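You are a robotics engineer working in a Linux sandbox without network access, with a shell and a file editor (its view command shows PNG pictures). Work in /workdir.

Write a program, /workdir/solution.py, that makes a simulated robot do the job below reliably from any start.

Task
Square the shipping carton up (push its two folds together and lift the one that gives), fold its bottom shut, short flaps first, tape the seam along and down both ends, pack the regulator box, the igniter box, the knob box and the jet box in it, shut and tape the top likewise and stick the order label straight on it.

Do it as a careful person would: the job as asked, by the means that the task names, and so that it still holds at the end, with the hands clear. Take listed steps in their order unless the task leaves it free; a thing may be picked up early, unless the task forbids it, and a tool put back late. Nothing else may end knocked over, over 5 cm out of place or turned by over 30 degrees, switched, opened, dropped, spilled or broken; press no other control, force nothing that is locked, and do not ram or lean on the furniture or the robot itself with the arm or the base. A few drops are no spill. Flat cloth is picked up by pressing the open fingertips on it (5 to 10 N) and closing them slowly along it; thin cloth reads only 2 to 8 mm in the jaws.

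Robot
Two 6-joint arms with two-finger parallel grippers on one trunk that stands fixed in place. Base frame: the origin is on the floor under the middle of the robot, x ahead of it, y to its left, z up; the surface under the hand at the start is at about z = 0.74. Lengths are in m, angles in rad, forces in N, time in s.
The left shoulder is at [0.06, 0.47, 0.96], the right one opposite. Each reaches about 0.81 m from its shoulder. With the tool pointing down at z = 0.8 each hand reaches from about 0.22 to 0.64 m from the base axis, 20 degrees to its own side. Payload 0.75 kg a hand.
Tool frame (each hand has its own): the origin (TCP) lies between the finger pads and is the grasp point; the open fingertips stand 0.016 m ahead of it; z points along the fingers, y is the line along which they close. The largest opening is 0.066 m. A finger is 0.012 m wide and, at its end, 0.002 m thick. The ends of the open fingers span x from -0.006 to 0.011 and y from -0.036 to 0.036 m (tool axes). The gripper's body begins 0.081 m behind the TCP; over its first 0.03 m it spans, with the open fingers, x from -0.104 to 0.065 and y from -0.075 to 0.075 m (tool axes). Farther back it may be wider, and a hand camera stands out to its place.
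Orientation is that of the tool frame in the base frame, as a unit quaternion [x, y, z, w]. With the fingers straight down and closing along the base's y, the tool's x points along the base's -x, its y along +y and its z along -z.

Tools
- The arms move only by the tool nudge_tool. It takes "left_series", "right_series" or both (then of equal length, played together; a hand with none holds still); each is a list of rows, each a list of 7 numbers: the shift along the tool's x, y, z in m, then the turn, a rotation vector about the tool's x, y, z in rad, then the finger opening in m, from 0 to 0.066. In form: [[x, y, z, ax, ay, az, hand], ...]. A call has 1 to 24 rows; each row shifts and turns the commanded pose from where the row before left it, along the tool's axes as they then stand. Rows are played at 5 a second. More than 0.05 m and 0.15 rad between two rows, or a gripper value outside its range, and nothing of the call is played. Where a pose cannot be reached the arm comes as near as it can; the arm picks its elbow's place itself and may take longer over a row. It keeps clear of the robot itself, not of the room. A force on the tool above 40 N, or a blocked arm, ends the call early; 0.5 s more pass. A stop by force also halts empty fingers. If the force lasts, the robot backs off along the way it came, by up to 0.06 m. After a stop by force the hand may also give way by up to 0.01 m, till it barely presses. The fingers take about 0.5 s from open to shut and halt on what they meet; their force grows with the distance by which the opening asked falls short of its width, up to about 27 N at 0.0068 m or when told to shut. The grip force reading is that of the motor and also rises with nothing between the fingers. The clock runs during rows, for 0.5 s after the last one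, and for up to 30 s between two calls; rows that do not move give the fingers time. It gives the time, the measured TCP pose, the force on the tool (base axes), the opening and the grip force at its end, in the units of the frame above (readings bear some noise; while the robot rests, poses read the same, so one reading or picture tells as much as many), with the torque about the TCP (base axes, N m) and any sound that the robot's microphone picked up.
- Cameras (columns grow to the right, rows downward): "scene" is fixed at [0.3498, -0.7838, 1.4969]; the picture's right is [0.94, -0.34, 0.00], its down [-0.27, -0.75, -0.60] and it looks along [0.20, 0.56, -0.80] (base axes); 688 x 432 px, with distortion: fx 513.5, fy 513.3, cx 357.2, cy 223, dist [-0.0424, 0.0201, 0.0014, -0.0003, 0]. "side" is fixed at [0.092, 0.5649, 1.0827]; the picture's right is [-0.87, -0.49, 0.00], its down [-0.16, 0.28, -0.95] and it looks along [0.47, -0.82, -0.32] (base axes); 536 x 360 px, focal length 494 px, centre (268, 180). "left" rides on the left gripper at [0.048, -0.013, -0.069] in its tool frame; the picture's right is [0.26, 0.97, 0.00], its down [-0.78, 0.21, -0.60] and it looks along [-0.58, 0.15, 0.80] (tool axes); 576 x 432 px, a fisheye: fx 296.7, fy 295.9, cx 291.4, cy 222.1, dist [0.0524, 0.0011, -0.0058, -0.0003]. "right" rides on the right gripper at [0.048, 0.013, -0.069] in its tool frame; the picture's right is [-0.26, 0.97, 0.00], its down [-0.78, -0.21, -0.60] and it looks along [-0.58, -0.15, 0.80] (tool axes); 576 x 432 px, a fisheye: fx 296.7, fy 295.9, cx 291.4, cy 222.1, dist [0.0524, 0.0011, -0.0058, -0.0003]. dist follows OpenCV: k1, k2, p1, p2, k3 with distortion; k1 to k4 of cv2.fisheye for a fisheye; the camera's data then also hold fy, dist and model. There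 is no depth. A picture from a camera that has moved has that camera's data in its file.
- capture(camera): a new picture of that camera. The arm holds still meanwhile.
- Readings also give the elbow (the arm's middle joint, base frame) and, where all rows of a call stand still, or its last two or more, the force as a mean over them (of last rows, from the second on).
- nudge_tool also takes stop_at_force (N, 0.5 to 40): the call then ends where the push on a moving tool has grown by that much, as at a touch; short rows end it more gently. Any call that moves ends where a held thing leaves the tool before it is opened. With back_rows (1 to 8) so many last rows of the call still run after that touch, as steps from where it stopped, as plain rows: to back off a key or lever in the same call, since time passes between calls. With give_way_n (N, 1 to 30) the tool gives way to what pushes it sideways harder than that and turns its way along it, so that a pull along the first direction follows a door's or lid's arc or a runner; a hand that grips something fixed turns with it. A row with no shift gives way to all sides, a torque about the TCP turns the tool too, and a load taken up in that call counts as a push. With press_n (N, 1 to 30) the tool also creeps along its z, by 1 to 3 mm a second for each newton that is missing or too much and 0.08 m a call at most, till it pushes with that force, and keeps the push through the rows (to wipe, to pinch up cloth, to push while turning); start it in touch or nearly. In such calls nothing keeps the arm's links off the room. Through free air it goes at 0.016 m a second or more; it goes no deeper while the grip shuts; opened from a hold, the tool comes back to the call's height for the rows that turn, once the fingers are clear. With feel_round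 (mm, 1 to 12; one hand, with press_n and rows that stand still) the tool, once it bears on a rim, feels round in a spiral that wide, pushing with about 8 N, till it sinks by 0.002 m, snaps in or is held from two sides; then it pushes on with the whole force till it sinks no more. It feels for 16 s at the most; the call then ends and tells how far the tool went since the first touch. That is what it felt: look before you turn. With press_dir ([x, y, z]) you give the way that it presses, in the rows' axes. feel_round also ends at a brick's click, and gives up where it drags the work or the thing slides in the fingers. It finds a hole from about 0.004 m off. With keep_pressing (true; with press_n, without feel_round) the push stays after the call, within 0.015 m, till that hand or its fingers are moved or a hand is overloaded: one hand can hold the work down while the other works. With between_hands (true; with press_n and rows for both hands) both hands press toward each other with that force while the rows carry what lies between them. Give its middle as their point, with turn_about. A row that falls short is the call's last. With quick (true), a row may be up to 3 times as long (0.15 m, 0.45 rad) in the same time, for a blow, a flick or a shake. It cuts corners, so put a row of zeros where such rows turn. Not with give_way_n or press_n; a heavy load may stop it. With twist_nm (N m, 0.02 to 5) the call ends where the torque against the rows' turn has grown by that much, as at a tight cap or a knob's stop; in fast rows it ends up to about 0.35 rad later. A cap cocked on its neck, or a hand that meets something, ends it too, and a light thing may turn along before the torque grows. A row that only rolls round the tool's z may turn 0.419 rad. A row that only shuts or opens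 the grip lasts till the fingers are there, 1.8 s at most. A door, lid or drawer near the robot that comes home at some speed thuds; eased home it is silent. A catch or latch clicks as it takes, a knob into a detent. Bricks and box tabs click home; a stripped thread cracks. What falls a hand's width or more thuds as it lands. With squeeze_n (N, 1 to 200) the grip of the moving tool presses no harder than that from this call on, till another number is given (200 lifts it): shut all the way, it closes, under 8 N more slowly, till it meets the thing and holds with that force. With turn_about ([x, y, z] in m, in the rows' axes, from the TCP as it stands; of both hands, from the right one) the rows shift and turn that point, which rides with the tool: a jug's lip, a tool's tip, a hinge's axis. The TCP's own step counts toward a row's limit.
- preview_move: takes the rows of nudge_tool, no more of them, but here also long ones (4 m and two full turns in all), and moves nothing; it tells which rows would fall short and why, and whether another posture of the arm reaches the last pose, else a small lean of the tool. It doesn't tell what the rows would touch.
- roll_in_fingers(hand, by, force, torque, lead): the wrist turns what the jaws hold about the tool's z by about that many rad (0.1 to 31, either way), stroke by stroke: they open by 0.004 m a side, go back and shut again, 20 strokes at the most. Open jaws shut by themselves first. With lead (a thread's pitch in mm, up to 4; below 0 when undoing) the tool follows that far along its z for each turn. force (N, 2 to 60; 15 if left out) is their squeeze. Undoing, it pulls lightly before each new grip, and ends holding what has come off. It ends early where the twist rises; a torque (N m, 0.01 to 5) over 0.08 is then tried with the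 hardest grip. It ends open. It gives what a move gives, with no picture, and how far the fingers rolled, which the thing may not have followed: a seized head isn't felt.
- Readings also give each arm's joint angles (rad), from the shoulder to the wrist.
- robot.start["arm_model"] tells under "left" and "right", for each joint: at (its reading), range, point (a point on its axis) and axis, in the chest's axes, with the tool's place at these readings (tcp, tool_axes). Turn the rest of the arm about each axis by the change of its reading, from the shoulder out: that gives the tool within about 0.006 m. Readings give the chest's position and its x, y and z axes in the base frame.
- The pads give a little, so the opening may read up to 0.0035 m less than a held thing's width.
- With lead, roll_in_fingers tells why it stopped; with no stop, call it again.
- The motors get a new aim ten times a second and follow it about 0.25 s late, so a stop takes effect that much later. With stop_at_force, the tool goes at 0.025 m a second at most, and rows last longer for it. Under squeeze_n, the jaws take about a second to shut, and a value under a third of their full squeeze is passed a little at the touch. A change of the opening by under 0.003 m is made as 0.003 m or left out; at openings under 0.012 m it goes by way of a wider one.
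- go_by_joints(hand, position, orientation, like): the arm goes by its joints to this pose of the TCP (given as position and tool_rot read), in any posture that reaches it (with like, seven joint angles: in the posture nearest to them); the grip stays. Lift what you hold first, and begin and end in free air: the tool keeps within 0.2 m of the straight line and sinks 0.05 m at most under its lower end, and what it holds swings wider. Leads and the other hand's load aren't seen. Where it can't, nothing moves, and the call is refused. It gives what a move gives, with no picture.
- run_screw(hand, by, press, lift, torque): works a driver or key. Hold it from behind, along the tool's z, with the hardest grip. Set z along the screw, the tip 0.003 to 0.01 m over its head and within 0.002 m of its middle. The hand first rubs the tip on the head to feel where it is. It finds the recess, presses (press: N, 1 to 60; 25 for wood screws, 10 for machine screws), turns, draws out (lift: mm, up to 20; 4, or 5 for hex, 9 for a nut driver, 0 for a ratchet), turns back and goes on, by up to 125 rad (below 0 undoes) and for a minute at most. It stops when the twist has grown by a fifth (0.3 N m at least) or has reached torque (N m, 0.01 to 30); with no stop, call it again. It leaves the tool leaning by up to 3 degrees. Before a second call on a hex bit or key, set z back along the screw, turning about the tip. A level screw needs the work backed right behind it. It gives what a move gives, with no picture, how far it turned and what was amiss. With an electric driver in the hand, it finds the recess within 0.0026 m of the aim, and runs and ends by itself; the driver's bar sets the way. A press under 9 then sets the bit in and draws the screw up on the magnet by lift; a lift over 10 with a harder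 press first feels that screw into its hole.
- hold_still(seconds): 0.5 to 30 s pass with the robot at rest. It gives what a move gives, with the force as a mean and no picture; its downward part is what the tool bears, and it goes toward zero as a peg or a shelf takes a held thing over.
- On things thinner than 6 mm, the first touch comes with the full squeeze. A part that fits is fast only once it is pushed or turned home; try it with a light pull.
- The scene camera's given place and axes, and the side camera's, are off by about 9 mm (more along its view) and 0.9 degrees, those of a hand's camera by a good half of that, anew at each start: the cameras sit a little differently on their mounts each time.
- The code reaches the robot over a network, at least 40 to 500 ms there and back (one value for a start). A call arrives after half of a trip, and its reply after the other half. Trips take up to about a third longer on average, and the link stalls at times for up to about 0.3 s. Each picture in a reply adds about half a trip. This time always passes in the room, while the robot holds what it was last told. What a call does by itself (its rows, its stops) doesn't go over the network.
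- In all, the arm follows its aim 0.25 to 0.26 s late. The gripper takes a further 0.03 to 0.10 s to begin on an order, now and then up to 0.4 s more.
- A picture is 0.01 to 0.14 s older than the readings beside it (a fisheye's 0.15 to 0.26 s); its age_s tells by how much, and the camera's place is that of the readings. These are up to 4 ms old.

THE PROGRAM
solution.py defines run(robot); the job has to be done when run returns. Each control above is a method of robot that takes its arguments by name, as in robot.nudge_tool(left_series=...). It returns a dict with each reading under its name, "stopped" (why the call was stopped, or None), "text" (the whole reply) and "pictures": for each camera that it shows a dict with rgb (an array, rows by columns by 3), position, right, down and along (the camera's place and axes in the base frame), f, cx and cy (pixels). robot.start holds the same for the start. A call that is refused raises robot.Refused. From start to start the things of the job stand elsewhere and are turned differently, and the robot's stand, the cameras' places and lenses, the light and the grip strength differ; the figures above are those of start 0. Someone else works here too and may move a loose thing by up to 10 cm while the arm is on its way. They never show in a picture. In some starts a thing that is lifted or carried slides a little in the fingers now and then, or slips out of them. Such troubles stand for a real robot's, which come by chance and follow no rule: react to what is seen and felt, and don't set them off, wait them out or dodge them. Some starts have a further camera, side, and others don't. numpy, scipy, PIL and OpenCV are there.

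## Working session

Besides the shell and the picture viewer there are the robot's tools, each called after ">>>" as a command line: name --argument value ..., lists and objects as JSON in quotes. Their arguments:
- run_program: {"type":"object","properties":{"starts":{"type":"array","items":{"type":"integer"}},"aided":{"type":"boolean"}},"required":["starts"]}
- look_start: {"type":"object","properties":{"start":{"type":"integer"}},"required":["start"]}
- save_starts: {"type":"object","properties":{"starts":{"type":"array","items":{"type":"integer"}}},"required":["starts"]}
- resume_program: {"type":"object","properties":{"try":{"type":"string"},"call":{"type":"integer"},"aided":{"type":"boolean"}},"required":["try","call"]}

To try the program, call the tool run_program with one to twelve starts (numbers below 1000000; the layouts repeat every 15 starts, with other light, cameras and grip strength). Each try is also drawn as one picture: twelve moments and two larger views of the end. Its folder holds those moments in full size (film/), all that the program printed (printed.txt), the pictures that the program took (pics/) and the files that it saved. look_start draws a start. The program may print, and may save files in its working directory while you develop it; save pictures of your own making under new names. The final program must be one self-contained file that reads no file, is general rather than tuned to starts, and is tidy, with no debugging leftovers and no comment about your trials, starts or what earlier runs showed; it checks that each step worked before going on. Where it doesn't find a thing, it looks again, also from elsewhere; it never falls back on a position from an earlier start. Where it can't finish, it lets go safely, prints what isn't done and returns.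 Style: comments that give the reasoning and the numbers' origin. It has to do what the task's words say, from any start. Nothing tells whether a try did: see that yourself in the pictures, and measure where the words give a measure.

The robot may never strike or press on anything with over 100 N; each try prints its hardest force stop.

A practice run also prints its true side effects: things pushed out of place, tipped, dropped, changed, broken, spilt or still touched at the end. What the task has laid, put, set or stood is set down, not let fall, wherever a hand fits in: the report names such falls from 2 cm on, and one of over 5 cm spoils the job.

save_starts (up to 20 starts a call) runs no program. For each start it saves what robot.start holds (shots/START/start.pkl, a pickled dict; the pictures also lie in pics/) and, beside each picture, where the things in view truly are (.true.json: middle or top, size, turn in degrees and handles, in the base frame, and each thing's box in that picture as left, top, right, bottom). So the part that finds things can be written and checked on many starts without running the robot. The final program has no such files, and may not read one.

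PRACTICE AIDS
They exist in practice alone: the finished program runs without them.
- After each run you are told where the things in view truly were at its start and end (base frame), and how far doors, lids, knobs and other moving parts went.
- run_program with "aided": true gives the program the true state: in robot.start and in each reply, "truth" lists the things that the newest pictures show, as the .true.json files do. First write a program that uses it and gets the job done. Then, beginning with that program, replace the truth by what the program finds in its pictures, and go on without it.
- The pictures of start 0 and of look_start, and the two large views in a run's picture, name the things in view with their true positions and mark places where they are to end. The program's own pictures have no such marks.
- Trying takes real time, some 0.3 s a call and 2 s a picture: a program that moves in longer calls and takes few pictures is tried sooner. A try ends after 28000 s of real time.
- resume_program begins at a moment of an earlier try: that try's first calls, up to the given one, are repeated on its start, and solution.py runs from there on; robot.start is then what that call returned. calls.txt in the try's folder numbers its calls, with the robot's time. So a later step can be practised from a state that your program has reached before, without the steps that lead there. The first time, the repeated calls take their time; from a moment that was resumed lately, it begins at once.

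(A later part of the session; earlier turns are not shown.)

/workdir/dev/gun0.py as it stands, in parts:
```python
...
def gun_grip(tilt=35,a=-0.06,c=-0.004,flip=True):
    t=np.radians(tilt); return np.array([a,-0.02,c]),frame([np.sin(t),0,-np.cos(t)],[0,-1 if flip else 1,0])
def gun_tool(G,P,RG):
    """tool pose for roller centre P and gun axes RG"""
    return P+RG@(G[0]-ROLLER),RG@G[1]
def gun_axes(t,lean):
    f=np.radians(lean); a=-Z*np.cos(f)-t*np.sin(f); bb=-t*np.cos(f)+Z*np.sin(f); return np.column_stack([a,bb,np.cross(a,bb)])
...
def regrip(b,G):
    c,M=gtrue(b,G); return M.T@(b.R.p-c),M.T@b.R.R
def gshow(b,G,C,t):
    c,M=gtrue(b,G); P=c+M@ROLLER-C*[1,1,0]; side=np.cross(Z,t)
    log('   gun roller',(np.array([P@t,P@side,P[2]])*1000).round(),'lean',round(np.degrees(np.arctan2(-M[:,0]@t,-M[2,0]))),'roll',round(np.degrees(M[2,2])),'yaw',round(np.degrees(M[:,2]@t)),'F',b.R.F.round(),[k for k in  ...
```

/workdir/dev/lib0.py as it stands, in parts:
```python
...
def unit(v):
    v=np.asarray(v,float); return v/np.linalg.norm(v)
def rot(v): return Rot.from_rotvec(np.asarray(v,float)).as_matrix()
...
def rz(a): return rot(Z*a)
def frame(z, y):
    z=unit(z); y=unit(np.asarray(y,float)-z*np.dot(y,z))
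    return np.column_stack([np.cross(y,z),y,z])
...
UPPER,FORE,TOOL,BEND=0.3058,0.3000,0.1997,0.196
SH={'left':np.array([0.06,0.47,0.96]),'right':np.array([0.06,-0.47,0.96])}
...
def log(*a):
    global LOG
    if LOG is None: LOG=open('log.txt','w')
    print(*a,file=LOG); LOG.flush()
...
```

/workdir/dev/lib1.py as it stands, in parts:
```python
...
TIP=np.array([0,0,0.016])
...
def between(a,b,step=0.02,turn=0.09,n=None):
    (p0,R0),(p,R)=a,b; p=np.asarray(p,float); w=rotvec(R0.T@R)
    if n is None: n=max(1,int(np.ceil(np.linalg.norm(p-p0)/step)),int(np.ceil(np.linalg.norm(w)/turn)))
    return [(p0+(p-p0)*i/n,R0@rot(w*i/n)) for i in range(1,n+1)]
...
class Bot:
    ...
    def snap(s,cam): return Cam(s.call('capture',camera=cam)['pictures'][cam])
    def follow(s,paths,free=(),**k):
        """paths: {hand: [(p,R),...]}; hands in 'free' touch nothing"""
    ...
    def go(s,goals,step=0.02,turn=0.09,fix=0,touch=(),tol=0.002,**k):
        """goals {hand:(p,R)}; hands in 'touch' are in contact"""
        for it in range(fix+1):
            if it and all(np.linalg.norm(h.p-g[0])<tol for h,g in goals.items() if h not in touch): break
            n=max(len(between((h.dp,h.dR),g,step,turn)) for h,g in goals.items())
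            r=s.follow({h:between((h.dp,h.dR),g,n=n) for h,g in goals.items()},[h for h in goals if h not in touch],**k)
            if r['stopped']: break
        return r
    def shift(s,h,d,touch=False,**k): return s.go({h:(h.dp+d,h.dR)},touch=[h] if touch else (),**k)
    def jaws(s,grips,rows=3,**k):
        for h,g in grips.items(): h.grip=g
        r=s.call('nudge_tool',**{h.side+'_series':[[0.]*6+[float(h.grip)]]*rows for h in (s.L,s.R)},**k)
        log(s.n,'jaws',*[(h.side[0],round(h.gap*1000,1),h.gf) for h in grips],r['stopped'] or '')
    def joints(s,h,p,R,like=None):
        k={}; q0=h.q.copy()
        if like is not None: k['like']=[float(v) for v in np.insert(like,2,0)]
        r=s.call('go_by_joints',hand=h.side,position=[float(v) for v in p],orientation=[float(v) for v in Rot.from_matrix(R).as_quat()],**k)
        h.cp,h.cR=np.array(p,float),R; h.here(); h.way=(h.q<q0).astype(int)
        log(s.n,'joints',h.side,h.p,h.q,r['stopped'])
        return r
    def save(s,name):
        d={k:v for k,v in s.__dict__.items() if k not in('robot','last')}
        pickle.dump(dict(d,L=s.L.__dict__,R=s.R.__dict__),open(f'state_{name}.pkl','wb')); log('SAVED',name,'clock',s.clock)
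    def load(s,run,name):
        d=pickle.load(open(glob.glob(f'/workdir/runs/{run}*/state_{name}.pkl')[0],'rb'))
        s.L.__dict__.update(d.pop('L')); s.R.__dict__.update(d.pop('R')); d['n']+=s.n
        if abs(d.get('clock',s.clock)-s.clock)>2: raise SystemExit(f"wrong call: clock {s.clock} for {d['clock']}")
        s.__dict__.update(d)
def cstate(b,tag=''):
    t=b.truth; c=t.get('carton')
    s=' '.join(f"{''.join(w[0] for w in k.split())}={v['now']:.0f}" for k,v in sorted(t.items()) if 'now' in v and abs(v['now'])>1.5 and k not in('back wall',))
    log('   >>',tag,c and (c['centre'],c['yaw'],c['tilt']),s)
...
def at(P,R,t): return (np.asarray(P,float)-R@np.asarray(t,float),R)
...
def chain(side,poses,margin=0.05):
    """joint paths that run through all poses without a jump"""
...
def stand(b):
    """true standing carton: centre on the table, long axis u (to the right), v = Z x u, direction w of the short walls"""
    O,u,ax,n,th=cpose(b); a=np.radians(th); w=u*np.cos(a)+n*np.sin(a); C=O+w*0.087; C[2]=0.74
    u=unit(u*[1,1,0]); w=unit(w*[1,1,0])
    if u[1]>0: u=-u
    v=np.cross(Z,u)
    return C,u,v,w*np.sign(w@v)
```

```bash
cd /workdir/dev; cat >> lib1.py <<'E'
def az(a): return np.array([np.cos(np.radians(a)),np.sin(np.radians(a)),0])
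def dense(poses,step=0.03,turn=0.15):
    return [poses[0]]+[k for a,c in zip(poses,poses[1:]) for k in between(a,c,step,turn)]
def pick(h,options,reach=0.595,far=0.02):
    """options: [(cost,poses,tag)] -> tag, joint chain of the cheapest feasible one"""
    best=None
    for cost,poses,tag in options:
        if best and cost>=best[0]: continue
        if max(np.linalg.norm(p-R[:,2]*TOOL-SH[h.side]) for p,R in poses)>reach: continue
        for ch in chain(h.side,dense(poses)):
            c=cost+far*np.abs(ch[0]-h.q).sum()+0.5*(ch[0][4]<0)
            if not best or c<best[0]: best=(c,tag,ch)
    if not best: raise SystemExit('no posture for '+h.side)
    log('pick',h.side,best[1],best[2][0].round(1),best[2][-1].round(1)); return best[1],best[2]
E
cat > e23.py <<'E'
def carry(b,C1,psi):
    L,R=b.L,b.R; C,u,v,w=stand(b); M=rz(np.radians(psi)-np.arctan2(-u[1],-u[0])); C1=np.array([*C1,0.74]); R.grip=0.05
    def path(be,k):
        be=np.radians(be); Rr=frame(-Z*np.cos(be)-u*np.sin(be),v*k); P=C-v*0.087+Z*0.258
        return [(P-Rr[:,2]*0.06+Z*0.02,Rr),(P,Rr),(P+Z*0.015,Rr),(C1+M@(P-C)+Z*0.015,M@Rr),(C1+M@(P-C)-Z*0.002,M@Rr)]
    tag,ch=pick(R,[(be/100,path(be,k),(be,k)) for be in(0,15,30,45) for k in(1,-1)]); p=path(*tag)
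    b.joints(R,*p[0],like=ch[0]); b.go({R:p[0]},fix=1); b.go({R:p[1]},fix=1,step=0.01); b.jaws({R:0})
    for k in p[2:]: b.go({R:k},step=0.01,turn=0.06,fix=k is p[-1])
    b.jaws({R:0.04}); b.shift(R,-R.dR[:,2]*0.06+Z*0.02); cstate(b)
def longs(b,zh=0.927):
    L,R=b.L,b.R; C,u,v,w=stand(b); L.grip=R.grip=0.04; S={L:1,R:-1}; E={L:-1,R:1}; sg={}
    def pose(h,f,r=0.062,tau=10,beta=45,out=0.0,e=0.025,g=0.04,k=None):
        s=S[h]; f=np.radians(f); t=np.radians(tau); be=np.radians(beta); k=k or sg[h]
        P=C*[1,1,0]+Z*zh+v*s*0.087+u*E[h]*e+r*(Z*np.cos(f)-s*v*np.sin(f))+out*(s*v*np.cos(f)+Z*np.sin(f))
        return at(P,frame(-v*s*np.sin(t)-(Z*np.cos(be)+u*E[h]*np.sin(be))*np.cos(t),v*s*k),[0,k*g/2,0.016])
    for h in(L,R):
        sg[h],ch=pick(h,[(0,[pose(h,f,k=k) for f in range(0,91,10)],k) for k in(1,-1) if pose(h,0,k=k)[1][2,0]<0])
        p,Rr=pose(h,0,out=0.012); b.joints(h,p+Z*0.06,Rr,like=ch[0])
    b.go({h:pose(h,0,out=0.012) for h in S},fix=1); cstate(b)
    for f0,f1 in((-8,35),(35,98)):
        b.follow({h:[pose(h,f,r=np.interp(f,[40,90],[0.066,0.053])) for f in np.linspace(f0,f1,int(abs(f1-f0)/4)+2)] for h in S}); cstate(b,f1)
    L.grip=0.066; b.go({L:pose(L,98,r=0.053,g=0.066)},touch=[L],step=0.004); b.go({L:pose(L,98,r=0.053,g=0.066,tau=0)},touch=[L]); cstate(b)
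    b.shift(R,-R.dR[:,2]*0.08+Z*0.03); C,u,v,w=stand(b); k=np.sign(L.R[:,1]@v); be=np.radians(50)
    b.go({L:at(C*[1,1,0]+Z*(zh-0.014)+u*0.045,frame(-Z*np.cos(be)+u*np.sin(be),v*k),TIP)},touch=[L],step=0.008); cstate(b)
def fetch(b,Cg,yaw,zt=0.929):
    L,R=b.L,b.R; G=gun_grip(35,-0.04); RG=rz(np.radians(yaw)); p,Rt=Cg+RG@G[0],RG@G[1]; C,u,v,w=stand(b); t=-u
    def raised(e,yw,xy,dz=0):
        e=np.radians(e); return np.array([*xy,0.74+0.193*np.sin(e)+0.025*np.cos(e)+dz]),rz(np.radians(yw))@rot(Y*e)@G[1]
    psi=np.degrees(np.arctan2(t[1],t[0])); xy=np.array([0.43,-0.52])
    lift=[raised(e,yaw,p[:2]+(xy-p[:2])*e/50) for e in range(0,51,5)]
    swing=[raised(np.interp(y,[110,psi+90],[50,90]),y,xy,np.interp(y,[yaw,yaw+20],[0,0.06])) for y in np.linspace(yaw,psi+90,16)]
    pre=gun_tool(G,C*[1,1,0]-t*0.17+Z*(zt-0.055),gun_axes(t,-30))
    _,ch=pick(R,[(0,[(p+Z*0.14,Rt)]+lift+swing+[pre],0)],reach=0.603)
    b.joints(R,p+Z*0.14,Rt,like=ch[0]); R.grip=0.05
    b.go({R:(p+Z*0.05,Rt)},fix=1); b.snap('right'); b.go({R:(p,Rt)},step=0.01,fix=1); b.jaws({R:0})
    b.follow({R:dense(lift,0.012,0.06)}); log(regrip(b,G)[1][:,2],G[1][:,2])
    b.follow({R:dense(swing,0.02,0.1)},[R]); b.go({R:pre},fix=1); G=b.mem['G']=regrip(b,G); log(G); b.go({R:gun_tool(G,C*[1,1,0]-t*0.16+Z*(zt-0.055),gun_axes(t,-30))},fix=1); gshow(b,G,C,t)
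def run(robot):
    b=Bot(robot); b.load('036','a'); L,R=b.L,b.R
    b.go({L:(L.dp+Z*0.08+Y*0.1,L.dR),R:(R.dp+Z*0.08,R.dR)})
    carry(b,(0.425,-0.085),140); longs(b); b.save('a'); b.snap('scene')
    fetch(b,np.array([0.61,-0.595,0.769]),18); b.snap('scene'); b.snap('right'); b.snap('left'); b.save('b')
E
./mk lib0.py cam0.py lib1.py gun0.py e23.py
```

```text
(no output)
```

>>> resume_program --try "036_start8" --call 102 --aided true

```text
start 8: the program ran to its end; ended at 267 s after 40 calls; force stops 0; side effects: spares back bottom is still touched; spares front bottom is still touched; sp gun is still touched; picture: runs/040_start8/film.png
truly, at the start (base frame, m): shipping carton middle [0.439, -0.166, 0.742], turned -84.0 degrees; regulator box middle [0.401, 0.112, 0.759], turned -75.0 degrees; shipping carton inside top [0.395, -0.171, 0.828], turned -84.0 degrees; igniter box middle [0.501, 0.209, 0.755], turned 177.0 degrees; knob box middle [0.501, 0.091, 0.759], turned -97.0 degrees; jet box middle [0.434, 0.291, 0.753], turned -87.0 degrees; order label middle [0.668, 0.168, 0.815], turned -108.0 degrees; shipping carton left wall middle [0.436, -0.132, 0.749], turned to 2.0 degrees (shut 90.0, open 0.0); shipping carton left bottom flap middle [0.346, -0.14, 0.749], turned to 0.0 degrees (shut 90.0, open 0.0); shipping carton front bottom flap middle [0.346, -0.176, 0.742], turned to 0.0 degrees (shut 90.0, open 0.0); shipping carton left top flap middle [0.525, -0.123, 0.749], turned to 0.0 degrees (shut 90.0, open 0.0); shipping carton back wall middle [0.456, -0.336, 0.752], turned to 178.0 degrees (shut 90.0, open 0.0); shipping carton front top flap middle [0.532, -0.157, 0.742], turned to 0.0 degrees (shut 90.0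, open 0.0); shipping carton back bottom flap middle [0.363, -0.345, 0.752], turned to 0.0 degrees (shut 90.0, open 0.0); shipping carton right wall middle [0.459, -0.371, 0.745], turned to 2.0 degrees (shut 90.0, open 0.0); shipping carton right bottom flap middle [0.37, -0.379, 0.745], turned to -0.0 degrees (shut 90.0, open 0.0)
truly, at the end (base frame, m): shipping carton middle [0.379, -0.15, 0.876], turned -40.0 degrees; regulator box middle [0.395, 0.129, 0.759], turned -79.0 degrees; shipping carton inside top [0.436, -0.084, 0.921], turned -40.0 degrees; igniter box middle [0.501, 0.209, 0.755], turned 177.0 degrees; knob box middle [0.501, 0.091, 0.759], turned -97.0 degrees; jet box middle [0.434, 0.291, 0.753], turned -87.0 degrees; order label middle [0.668, 0.168, 0.815], turned -108.0 degrees; shipping carton right bottom flap middle [0.499, -0.136, 0.923], turned to 90.0 degrees (shut 90.0, open 0.0); shipping carton front bottom flap middle [0.407, -0.117, 0.927], turned to 90.3 degrees (shut 90.0, open 0.0); shipping carton back bottom flap middle [0.469, -0.055, 0.928], turned to 88.9 degrees (shut 90.0, open 0.0); red tape gun middle [0.639, -0.256, 0.978], turned 139.0 degrees; shipping carton right wall middle [0.531, -0.165, 0.876], turned to 87.7 degrees (shut 90.0, open 0.0); shipping carton left bottom flap middle [0.377, -0.036, 0.923], turned to 90.0 degrees (shut 90.0, open 0.0); shipping carton back wall middle [0.497, -0.022, 0.876], turned to 92.3 degrees (shut 90.0, open 0.0); shipping carton left wall middle [0.345, -0.006, 0.876], turned to 87.7 degrees (shut 90.0, open 0.0); shipping carton right top flap middle [0.53, -0.165, 0.786], turned to 0.4 degrees (shut 90.0, open 0.0)
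truly, parts that move: shipping carton left wall turns from 90 (shut) to 0 (open) degrees: 2 at the start, 2 to 88.6 on the way, 87.7 at the end; shipping carton left bottom flap turns from 90 (shut) to 0 (open) degrees: 0 at the start, 0 to 155.5 on the way, 90 at the end; shipping carton front bottom flap turns from 90 (shut) to 0 (open) degrees: 0 at the start, -2.3 to 90.3 on the way, 90.3 at the end; shipping carton left top flap turns from 90 (shut) to 0 (open) degrees: 0 at the start, 0 to 1.3 on the way, 1.1 at the end; shipping carton back wall turns from 90 (shut) to 0 (open) degrees: 178 at the start, 91.4 to 178 on the way, 92.3 at the end; shipping carton front top flap turns from 90 (shut) to 0 (open) degrees: 0 at the start, -4.1 to 0 on the way, -0.6 at the end; shipping carton back bottom flap turns from 90 (shut) to 0 (open) degrees: 0 at the start, -0.5 to 90.3 on the way, 88.9 at the end; shipping carton right wall turns from 90 (shut) to 0 (open) degrees: 2 at the start, 2 to 88.6 on the way, 87.7 at the end
```

```bash
cd /workdir/dev; ./lg '>>|SAVED|UNR|stop|gun|jaws|pick|JUMP|^\[|^\(' 130; ./pm 3 0.55 'right|scene|left' 3
```

```text
pick right (0, -1) [1 0.3 1 0 1.8 -0.6] [0.8 0.3 1.4 0 1.5 -1.6]
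78 jaws ('r', 2.3, 31.8)
83 jaws ('r', 40.3, 0.2)
 >> ([0.373, -0.149, 0.876], -41.0, 90) ftf=-2 lbf=86 lw=88 rbf=89 rw=88
pick left 1 [0.9 0.4 1.3 0.1 0.6 0] [1 0.5 1.4 0 0.4 0.2]
pick right 1 [0.4 0.4 1.3 0.8 1.6 -2] [0.5 0.7 1.1 0.8 1.5 -2]
 >> ([0.373, -0.149, 0.876], -41.0, 90) ftf=-2 lbf=86 lw=88 rbf=89 rw=88
 >> 35 ([0.378, -0.15, 0.876], -42.0, 90) bbf=29 fbf=33 lbf=88 lw=89 rbf=89 rw=89
 >> 98 ([0.383, -0.146, 0.876], -40.0, 90) bbf=90 fbf=90 ftf=-4 lbf=90 lw=88 rbf=90 rw=88
 >> ([0.383, -0.145, 0.876], -40.0, 90) bbf=89 fbf=90 ftf=-4 lbf=90 lw=88 rbf=90 rw=88
 >> ([0.379, -0.15, 0.876], -40.0, 90) bbf=89 fbf=90 lbf=90 lw=88 rbf=90 rw=88
SAVED a 040_start8 call 125
pick right 0 [-0.4 0.5 1.6 0.6 0.7 2] [0.1 0.7 1 1.1 1.1 -0.8]
101 jaws ('r', 22.0, 31.8)
[0.5487 0.0112 -0.8359] [0.5736 0 -0.8192]
(array([-0.0426, -0.0161, -0.0052]), array([[0.8389, 0.0254, 0.5437],
 gun roller [-160 -2 874] lean -30 roll 0 yaw 0 F [12 1 -4] [] []
SAVED b 040_start8 call 139
(1134, 237)
```

View /tmp/m.png

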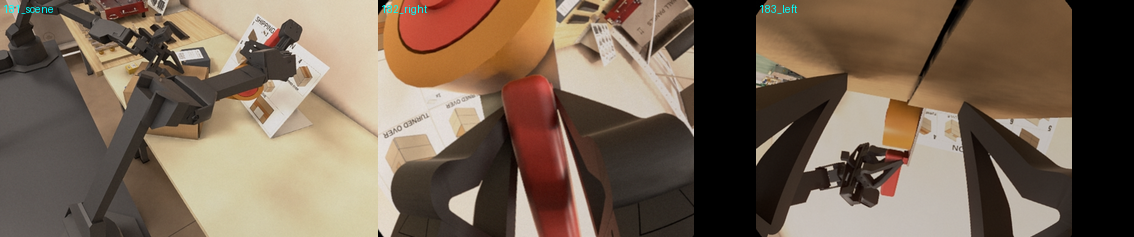

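```bash
cd /workdir/dev; cat > e24.py <<'E'
def run(robot):
    b=Bot(robot); b.load('040','b'); L,R=b.L,b.R; G=b.mem['G']; zt=0.929
    C,u,v,w=stand(b); t=-u
    def mv(*pts,touch=True,**k):
        ps=[(R.dp,R.dR)]+[gun_tool(G,C*[1,1,0]+t*s+Z*(zt+z),gun_axes(t,f)) for s,z,f in pts]
        b.follow({R:dense(ps,0.006,0.05)[1:]},() if touch else [R],**k); gshow(b,G,C,t); cstate(b,pts[-1])
    mv((-0.14,-0.055,-30)); mv((-0.127,-0.055,-30)); b.snap('left')
    mv((-0.127,-0.03,-30)); mv((-0.127,-0.003,-28)); mv((-0.122,0.006,-26),(-0.11,0.006,-24),(-0.09,0.002,-20)); b.snap('left'); b.snap('scene'); b.save('a')
    b.shift(L,Z*0.05); cstate(b); L.grip=0
    def side(dz,e=0.0): 
        d=unit(t*np.cos(0.9)+v*np.sin(0.9)); be=np.radians(50); return at(C*[1,1,0]+v*0.062+t*e+Z*(zt+dz),frame(-Z*np.cos(be)-d*np.sin(be),np.cross(Z,d)*np.sign(L.R[:,1]@np.cross(Z,d))),TIP)
    b.go({L:side(0.02)},fix=1); b.go({L:side(-0.018)},touch=[L],step=0.006); cstate(b); b.snap('left'); b.save('b')
    mv((-0.04,0.002,0)); mv((0.04,0.002,20)); b.snap('left'); mv((0.11,0.002,42)); b.snap('scene'); b.save('c')
    mv((0.124,0.004,45),(0.132,-0.002,48),(0.13,-0.02,50)); mv((0.13,-0.06,50)); b.snap('scene'); b.save('d')
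    mv((0.132,-0.06,35)); mv((0.134,-0.06,20)); b.snap('scene'); mv((0.136,-0.07,10)); mv((0.19,-0.07,10)); b.snap('scene'); b.shift(R,Z*0.1+t*0.02-v*0.1); b.shift(L,Z*0.1); cstate(b); b.snap('left'); b.snap('scene'); b.save('e')
E
./mk lib0.py cam0.py lib1.py gun0.py e24.py
```

```text
(no output)
```

>>> resume_program --try "040_start8" --call 139 --aided true

```text
start 8: the program ran to its end; ended at 321 s after 31 calls; force stops 0; side effects: sp gun is still touched; picture: runs/041_start8/film.png
truly, at the start (base frame, m): shipping carton middle [0.439, -0.166, 0.742], turned -84.0 degrees; regulator box middle [0.401, 0.112, 0.759], turned -75.0 degrees; shipping carton inside top [0.395, -0.171, 0.828], turned -84.0 degrees; igniter box middle [0.501, 0.209, 0.755], turned 177.0 degrees; knob box middle [0.501, 0.091, 0.759], turned -97.0 degrees; jet box middle [0.434, 0.291, 0.753], turned -87.0 degrees; order label middle [0.668, 0.168, 0.815], turned -108.0 degrees; shipping carton left wall middle [0.436, -0.132, 0.749], turned to 2.0 degrees (shut 90.0, open 0.0); shipping carton left bottom flap middle [0.346, -0.14, 0.749], turned to 0.0 degrees (shut 90.0, open 0.0); shipping carton front bottom flap middle [0.346, -0.176, 0.742], turned to 0.0 degrees (shut 90.0, open 0.0); shipping carton left top flap middle [0.525, -0.123, 0.749], turned to 0.0 degrees (shut 90.0, open 0.0); shipping carton back wall middle [0.456, -0.336, 0.752], turned to 178.0 degrees (shut 90.0, open 0.0); shipping carton front top flap middle [0.532, -0.157, 0.742], turned to 0.0 degrees (shut 90.0, open 0.0); shipping carton back bottom flap middle [0.363, -0.345, 0.752], turned to 0.0 degrees (shut 90.0, open 0.0); shipping carton right wall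 middle [0.459, -0.371, 0.745], turned to 2.0 degrees (shut 90.0, open 0.0); shipping carton right bottom flap middle [0.37, -0.379, 0.745], turned to -0.0 degrees (shut 90.0, open 0.0)
truly, at the end (base frame, m): shipping carton middle [0.379, -0.15, 0.876], turned -40.0 degrees; regulator box middle [0.395, 0.129, 0.759], turned -79.0 degrees; shipping carton inside top [0.435, -0.084, 0.921], turned -40.0 degrees; igniter box middle [0.501, 0.209, 0.755], turned 177.0 degrees; knob box middle [0.501, 0.091, 0.759], turned -97.0 degrees; jet box middle [0.434, 0.291, 0.753], turned -87.0 degrees; order label middle [0.668, 0.168, 0.815], turned -108.0 degrees; red tape gun middle [0.218, -0.028, 1.111], turned -39.0 degrees; shipping carton back bottom flap middle [0.463, -0.051, 0.928], turned to 88.2 degrees (shut 90.0, open 0.0); shipping carton left bottom flap middle [0.375, -0.033, 0.924], turned to 89.6 degrees (shut 90.0, open 0.0); shipping carton back wall middle [0.491, -0.018, 0.876], turned to 90.2 degrees (shut 90.0, open 0.0); shipping carton right bottom flap middle [0.495, -0.135, 0.924], turned to 89.6 degrees (shut 90.0, open 0.0); shipping carton front bottom flap middle [0.407, -0.117, 0.928], turned to 88.2 degrees (shut 90.0, open 0.0); shipping carton left wall middle [0.342, -0.005, 0.876], turned to 89.8 degrees (shut 90.0, open 0.0); shipping carton right wall middle [0.528, -0.163, 0.876], turned to 89.8 degrees (shut 90.0, open 0.0); shipping carton back top flap middle [0.491, -0.019, 0.783], turned to 0.6 degrees (shut 90.0, open 0.0)
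truly, parts that move: shipping carton left wall turns from 90 (shut) to 0 (open) degrees: 2 at the start, 2 to 89.8 on the way, 89.8 at the end; shipping carton left bottom flap turns from 90 (shut) to 0 (open) degrees: 0 at the start, 0 to 90 on the way, 89.6 at the end; shipping carton front bottom flap turns from 90 (shut) to 0 (open) degrees: 0 at the start, -2.3 to 90.3 on the way, 88.2 at the end; shipping carton left top flap turns from 90 (shut) to 0 (open) degrees: 0 at the start, 0 to 1.2 on the way, 1.1 at the end; shipping carton back wall turns from 90 (shut) to 0 (open) degrees: 178 at the start, 90.2 to 178 on the way, 90.2 at the end; shipping carton front top flap turns from 90 (shut) to 0 (open) degrees: 0 at the start, -4.1 to 0 on the way, -0.6 at the end; shipping carton back bottom flap turns from 90 (shut) to 0 (open) degrees: 0 at the start, 0 to 90.3 on the way, 88.2 at the end; shipping carton right wall turns from 90 (shut) to 0 (open) degrees: 2 at the start, 2 to 89.8 on the way, 89.8 at the end
```

```bash
cd /workdir/dev; ./lg '>>|SAVED|UNR|stop|gun|jaws|pick|JUMP|^\[|^\(' 130 | sed 's/lbf=90//;s/rbf=90//;s/rw=..//;s/\[\] //'; ./pm 4 0.5 'right|scene|left' 11
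```

```text
 gun roller [-144 0 873] lean -30 roll 0 yaw 0 F [13 0 -4] []
 >> (-0.14, -0.055, -30) ([0.379, -0.15, 0.876], -40.0, 90) bbf=89 fbf=90  lw=88  
 gun roller [-146 1 871] lean -27 roll -1 yaw 0 F [13 -3 -5] ['heard: rip']
 >> (-0.127, -0.055, -30) ([0.379, -0.15, 0.876], -40.0, 90) bbf=89 fbf=90  lw=88  
 gun roller [-145 -1 893] lean -27 roll -1 yaw 1 F [3 -2 -8] []
 >> (-0.127, -0.03, -30) ([0.379, -0.15, 0.876], -40.0, 90) bbf=89 fbf=90  lw=88  
 gun roller [-140 -1 928] lean -26 roll -1 yaw 1 F [3 -2 -7] ['heard: rip']
 >> (-0.127, -0.003, -28) ([0.379, -0.15, 0.876], -40.0, 90) bbf=89 fbf=90  lw=88  
 gun roller [-93 -5 938] lean -19 roll -1 yaw 1 F [10 2 -1] []
 >> (-0.09, 0.002, -20) ([0.379, -0.15, 0.876], -40.0, 90) bbf=89 fbf=90  lw=90  
SAVED a 041_start8 call 145
 >> ([0.379, -0.15, 0.876], -40.0, 90) bbf=88 fbf=88  lw=90  
 >> ([0.379, -0.15, 0.876], -40.0, 90) bbf=88 fbf=88  lw=90  
SAVED b 041_start8 call 150
 gun roller [-40 -7 944] lean 1 roll -2 yaw 0 F [7 4 2] []
 >> (-0.04, 0.002, 0) ([0.379, -0.15, 0.876], -40.0, 90) bbf=88 fbf=88  lw=90  
 gun roller [41 -10 948] lean 21 roll -3 yaw 1 F [-3 -8 -1] []
 >> (0.04, 0.002, 20) ([0.379, -0.15, 0.876], -40.0, 90) bbf=88 fbf=88  lw=90  
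 gun roller [109 -11 951] lean 44 roll -3 yaw 0 F [-1 -8 0] ['heard: rip, rip, rip']
 >> (0.11, 0.002, 42) ([0.379, -0.15, 0.876], -40.0, 90) bbf=88 fbf=88  lw=90  
SAVED c 041_start8 call 156
 gun roller [137 -6 914] lean 49 roll -2 yaw 1 F [1 0 -2] []
 >> (0.13, -0.02, 50) ([0.379, -0.15, 0.876], -40.0, 90) bbf=88 fbf=88  lw=90  
 gun roller [137 -8 873] lean 50 roll -2 yaw 0 F [1 -2 -2] []
 >> (0.13, -0.06, 50) ([0.379, -0.15, 0.876], -40.0, 90) bbf=88 fbf=88  lw=90  
SAVED d 041_start8 call 159
 gun roller [138 -8 873] lean 35 roll -2 yaw 0 F [0 9 -6] []
 >> (0.132, -0.06, 35) ([0.379, -0.15, 0.876], -40.0, 90) bbf=88 fbf=88  lw=90  
 gun roller [148 -7 878] lean 19 roll -2 yaw 0 F [0 9 -3] []
 >> (0.134, -0.06, 20) ([0.379, -0.15, 0.876], -40.0, 90) bbf=88 fbf=88  lw=90  
 gun roller [159 -10 884] lean 8 roll -3 yaw 1 F [-4 9 4] []
 >> (0.136, -0.07, 10) ([0.379, -0.15, 0.876], -40.0, 90) bbf=88 fbf=88  lw=90  
 gun roller [195 -5 866] lean 10 roll -1 yaw 2 F [-1 -7 -4] ['heard: snap']
 >> (0.19, -0.07, 10) ([0.379, -0.15, 0.876], -40.0, 90) bbf=88 fbf=88  lw=90  
 >> ([0.379, -0.15, 0.876], -40.0, 90) bbf=88 fbf=88  lw=90  
SAVED e 041_start8 call 168
(1376, 648)
```

View /tmp/m.png

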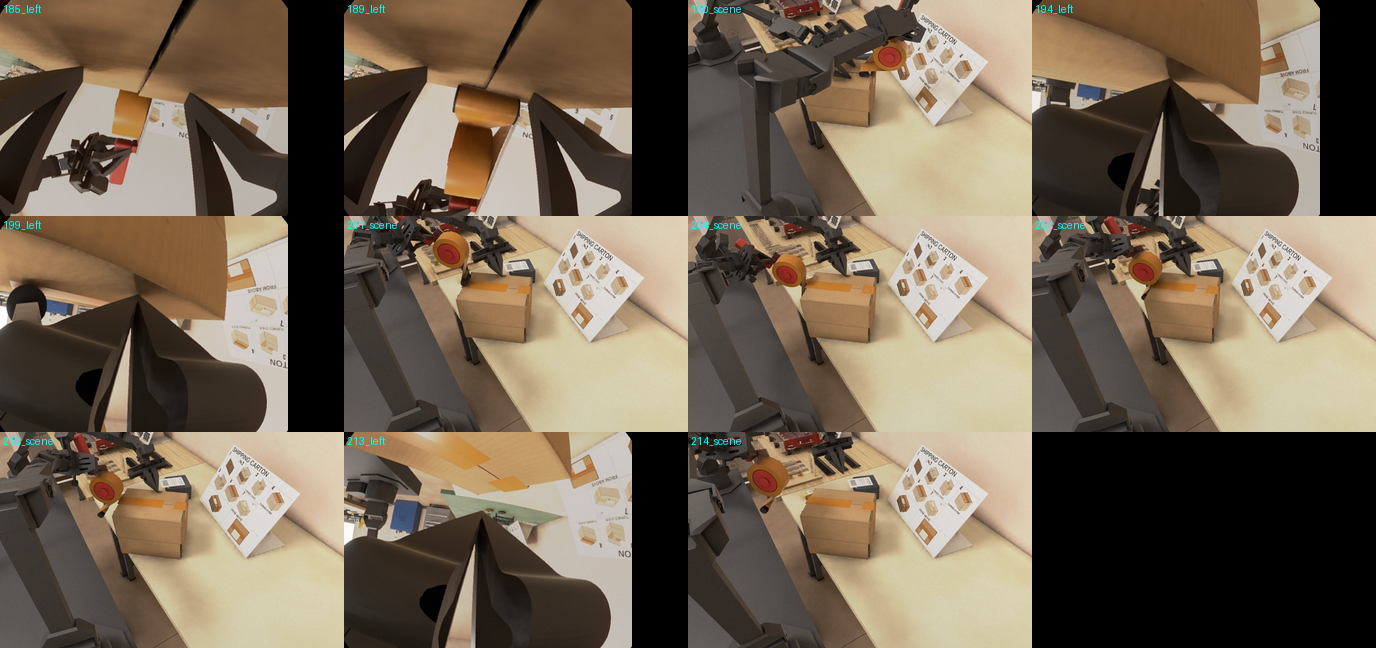

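```bash
cd /workdir; ls; ls dev; ls runs | tail -5; cat dev/lib0.py dev/cam0.py
```

```text
__pycache__
dev
pics
runs
shots
solution.py
start0
L.py
cam0.py
crop
e1.py
e10.py
e11.py
e12.py
e13.py
e14.py
e15.py
e16.py
e17.py
e18.py
e19.py
e2.py
e20.py
e21.py
e22.py
e23.py
e24.py
e3.py
e3b.py
e3c.py
e4.py
e5.py
e6.py
e7.py
e8.py
e9.py
gun0.py
lg
lib0.py
lib1.py
mk
mont.py
pm
037_start8
038_start8
039_start8
040_start8
041_start8
import glob, re, numpy as np, cv2, pickle, os, json
from scipy.spatial.transform import Rotation as Rot
np.set_printoptions(precision=4, suppress=True, linewidth=200)
X, Y, Z = np.eye(3)
def unit(v):
    v=np.asarray(v,float); return v/np.linalg.norm(v)
def rot(v): return Rot.from_rotvec(np.asarray(v,float)).as_matrix()
def rotvec(R): return Rot.from_matrix(R).as_rotvec()
def rz(a): return rot(Z*a)
def frame(z, y):
    z=unit(z); y=unit(np.asarray(y,float)-z*np.dot(y,z))
    return np.column_stack([np.cross(y,z),y,z])
DOWN=frame(-Z,Y)
UPPER,FORE,TOOL,BEND=0.3058,0.3000,0.1997,0.196
SH={'left':np.array([0.06,0.47,0.96]),'right':np.array([0.06,-0.47,0.96])}
LIM=np.array([[-3.054,3.054],[-1.815,1.2217],[0.035,3.106],[-3.054,3.054],[-1.8326,2.199],[-3.054,3.054]])
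T0=np.column_stack([Z,-Y,X])*1.0
T0=np.column_stack([-Z,Y,X])
def mir(side): return np.array([-1,1,1,-1,1,-1.]) if side=='left' else np.ones(6)
def fk(side,q,full=False):
    q=np.asarray(q)*mir(side)
    R=rz(q[0]); e=SH[side]+R@rot(Y*(q[1]+BEND))@Z*UPPER
    R=R@rot(Y*(q[1]+q[2]-np.pi/2)); w=e+R[:,0]*FORE
    R=R@rot(X*q[3])@rot(Y*q[4])@rot(X*q[5])
    p=w+R[:,0]*TOOL
    return (p,R@T0,e,w) if full else (p,R@T0)
def ik(side,p,R):
    w=p-R[:,2]*TOOL-SH[side]; d=np.linalg.norm(w)
    if d>UPPER+FORE-1e-3: return []
    q1=np.arctan2(w[1],w[0]); el=np.arctan2(np.hypot(w[0],w[1]),w[2])
    a=np.arccos((UPPER**2+d*d-FORE**2)/(2*UPPER*d)); b=np.arccos((UPPER**2+FORE**2-d*d)/(2*UPPER*FORE))
    q2=el-a-BEND; q3=np.pi-b+BEND
    M=(rz(q1)@rot(Y*(q2+q3-np.pi/2))).T@R@T0.T
    out=[]
    for s in (1,-1):
        q5=s*np.arccos(np.clip(M[0,0],-1,1))
        q4=np.arctan2(s*M[1,0],-s*M[2,0]); q6=np.arctan2(s*M[0,1],s*M[0,2])
        q=np.array([q1,q2,q3,q4,q5,q6])*mir(side)
        if np.all(q>LIM[:,0]) and np.all(q<LIM[:,1]): out.append(q)
    return out
LOG=None
def log(*a):
    global LOG
    if LOG is None: LOG=open('log.txt','w')
    print(*a,file=LOG); LOG.flush()
CAMP={'left':np.array([0.048,-0.013,-0.069]),'right':np.array([0.048,0.013,-0.069])}
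CAMR={'left':np.array([[0.26,0.97,0],[-0.78,0.21,-0.6],[-0.58,0.15,0.8]]).T,'right':np.array([[-0.26,0.97,0],[-0.78,-0.21,-0.6],[-0.58,-0.15,0.8]]).T}
class Cam:
    def __init__(s,d):
        s.rgb=d.get('rgb'); s.p=np.array(d['position'],float)
        U,_,V=np.linalg.svd(np.column_stack([d['right'],d['down'],d['along']])); s.R=U@V
        s.f=np.array([d['f'],d.get('fy',d['f'])]); s.c=np.array([d['cx'],d['cy']],float)
        s.dist=np.array(d.get('dist',np.zeros(5)),float); s.fish=d.get('model')=='fisheye'
    def bend(s,v):
        if s.fish:
            r=np.hypot(v[...,0],v[...,1])+1e-12; t=np.arctan2(r,v[...,2]); k=s.dist; t2=np.minimum(t*t,2.2)
            return v[...,:2]*(t*(1+t2*(k[0]+t2*(k[1]+t2*(k[2]+t2*k[3]))))/r)[...,None]
        z=np.maximum(v[...,2],1e-3); x,y=v[...,0]/z,v[...,1]/z; k1,k2,p1,p2,k3=s.dist; r2=np.minimum(x*x+y*y,1.5)
        g=1+r2*(k1+r2*(k2+r2*k3))
        return np.stack([x*g+2*p1*x*y+p2*(r2+2*x*x),y*g+p1*(r2+2*y*y)+2*p2*x*y],-1)
    def pix(s,P): return s.bend((np.asarray(P,float)-s.p)@s.R)*s.f+s.c
    def ray(s,uv):
        m=(np.asarray(uv,float)-s.c)/s.f; a=m.copy()
        def vec(a):
            if s.fish:
                t=np.linalg.norm(a,axis=-1,keepdims=True)+1e-12
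                return np.concatenate([a*np.sin(t)/t,np.cos(t)],-1)
            v=np.concatenate([a,np.ones_like(a[...,:1])],-1); return v/np.linalg.norm(v,axis=-1,keepdims=True)
        for _ in range(12): a=a+(m-s.bend(vec(a)))*0.9
        return vec(a)@s.R.T
    def hit(s,uv,z):
        d=s.ray(uv); return s.p+d*((z-s.p[2])/d[...,2:])
    def top(s,x0,x1,y0,y1,z,res):
        xs=np.arange(x1,x0,-res); ys=np.arange(y1,y0,-res)
        P=np.stack(np.broadcast_arrays(xs[:,None],ys[None,:],z),-1); uv=s.pix(P).astype(np.float32)
        return cv2.remap(s.rgb,uv[...,0],uv[...,1],cv2.INTER_CUBIC)
def loadcam(f):
    f=f[:-4] if f.endswith('.png') else f
    d=json.load(open(f+'.json')); d['rgb']=cv2.imread(f+'.png')[...,::-1].copy(); return Cam(d)
```

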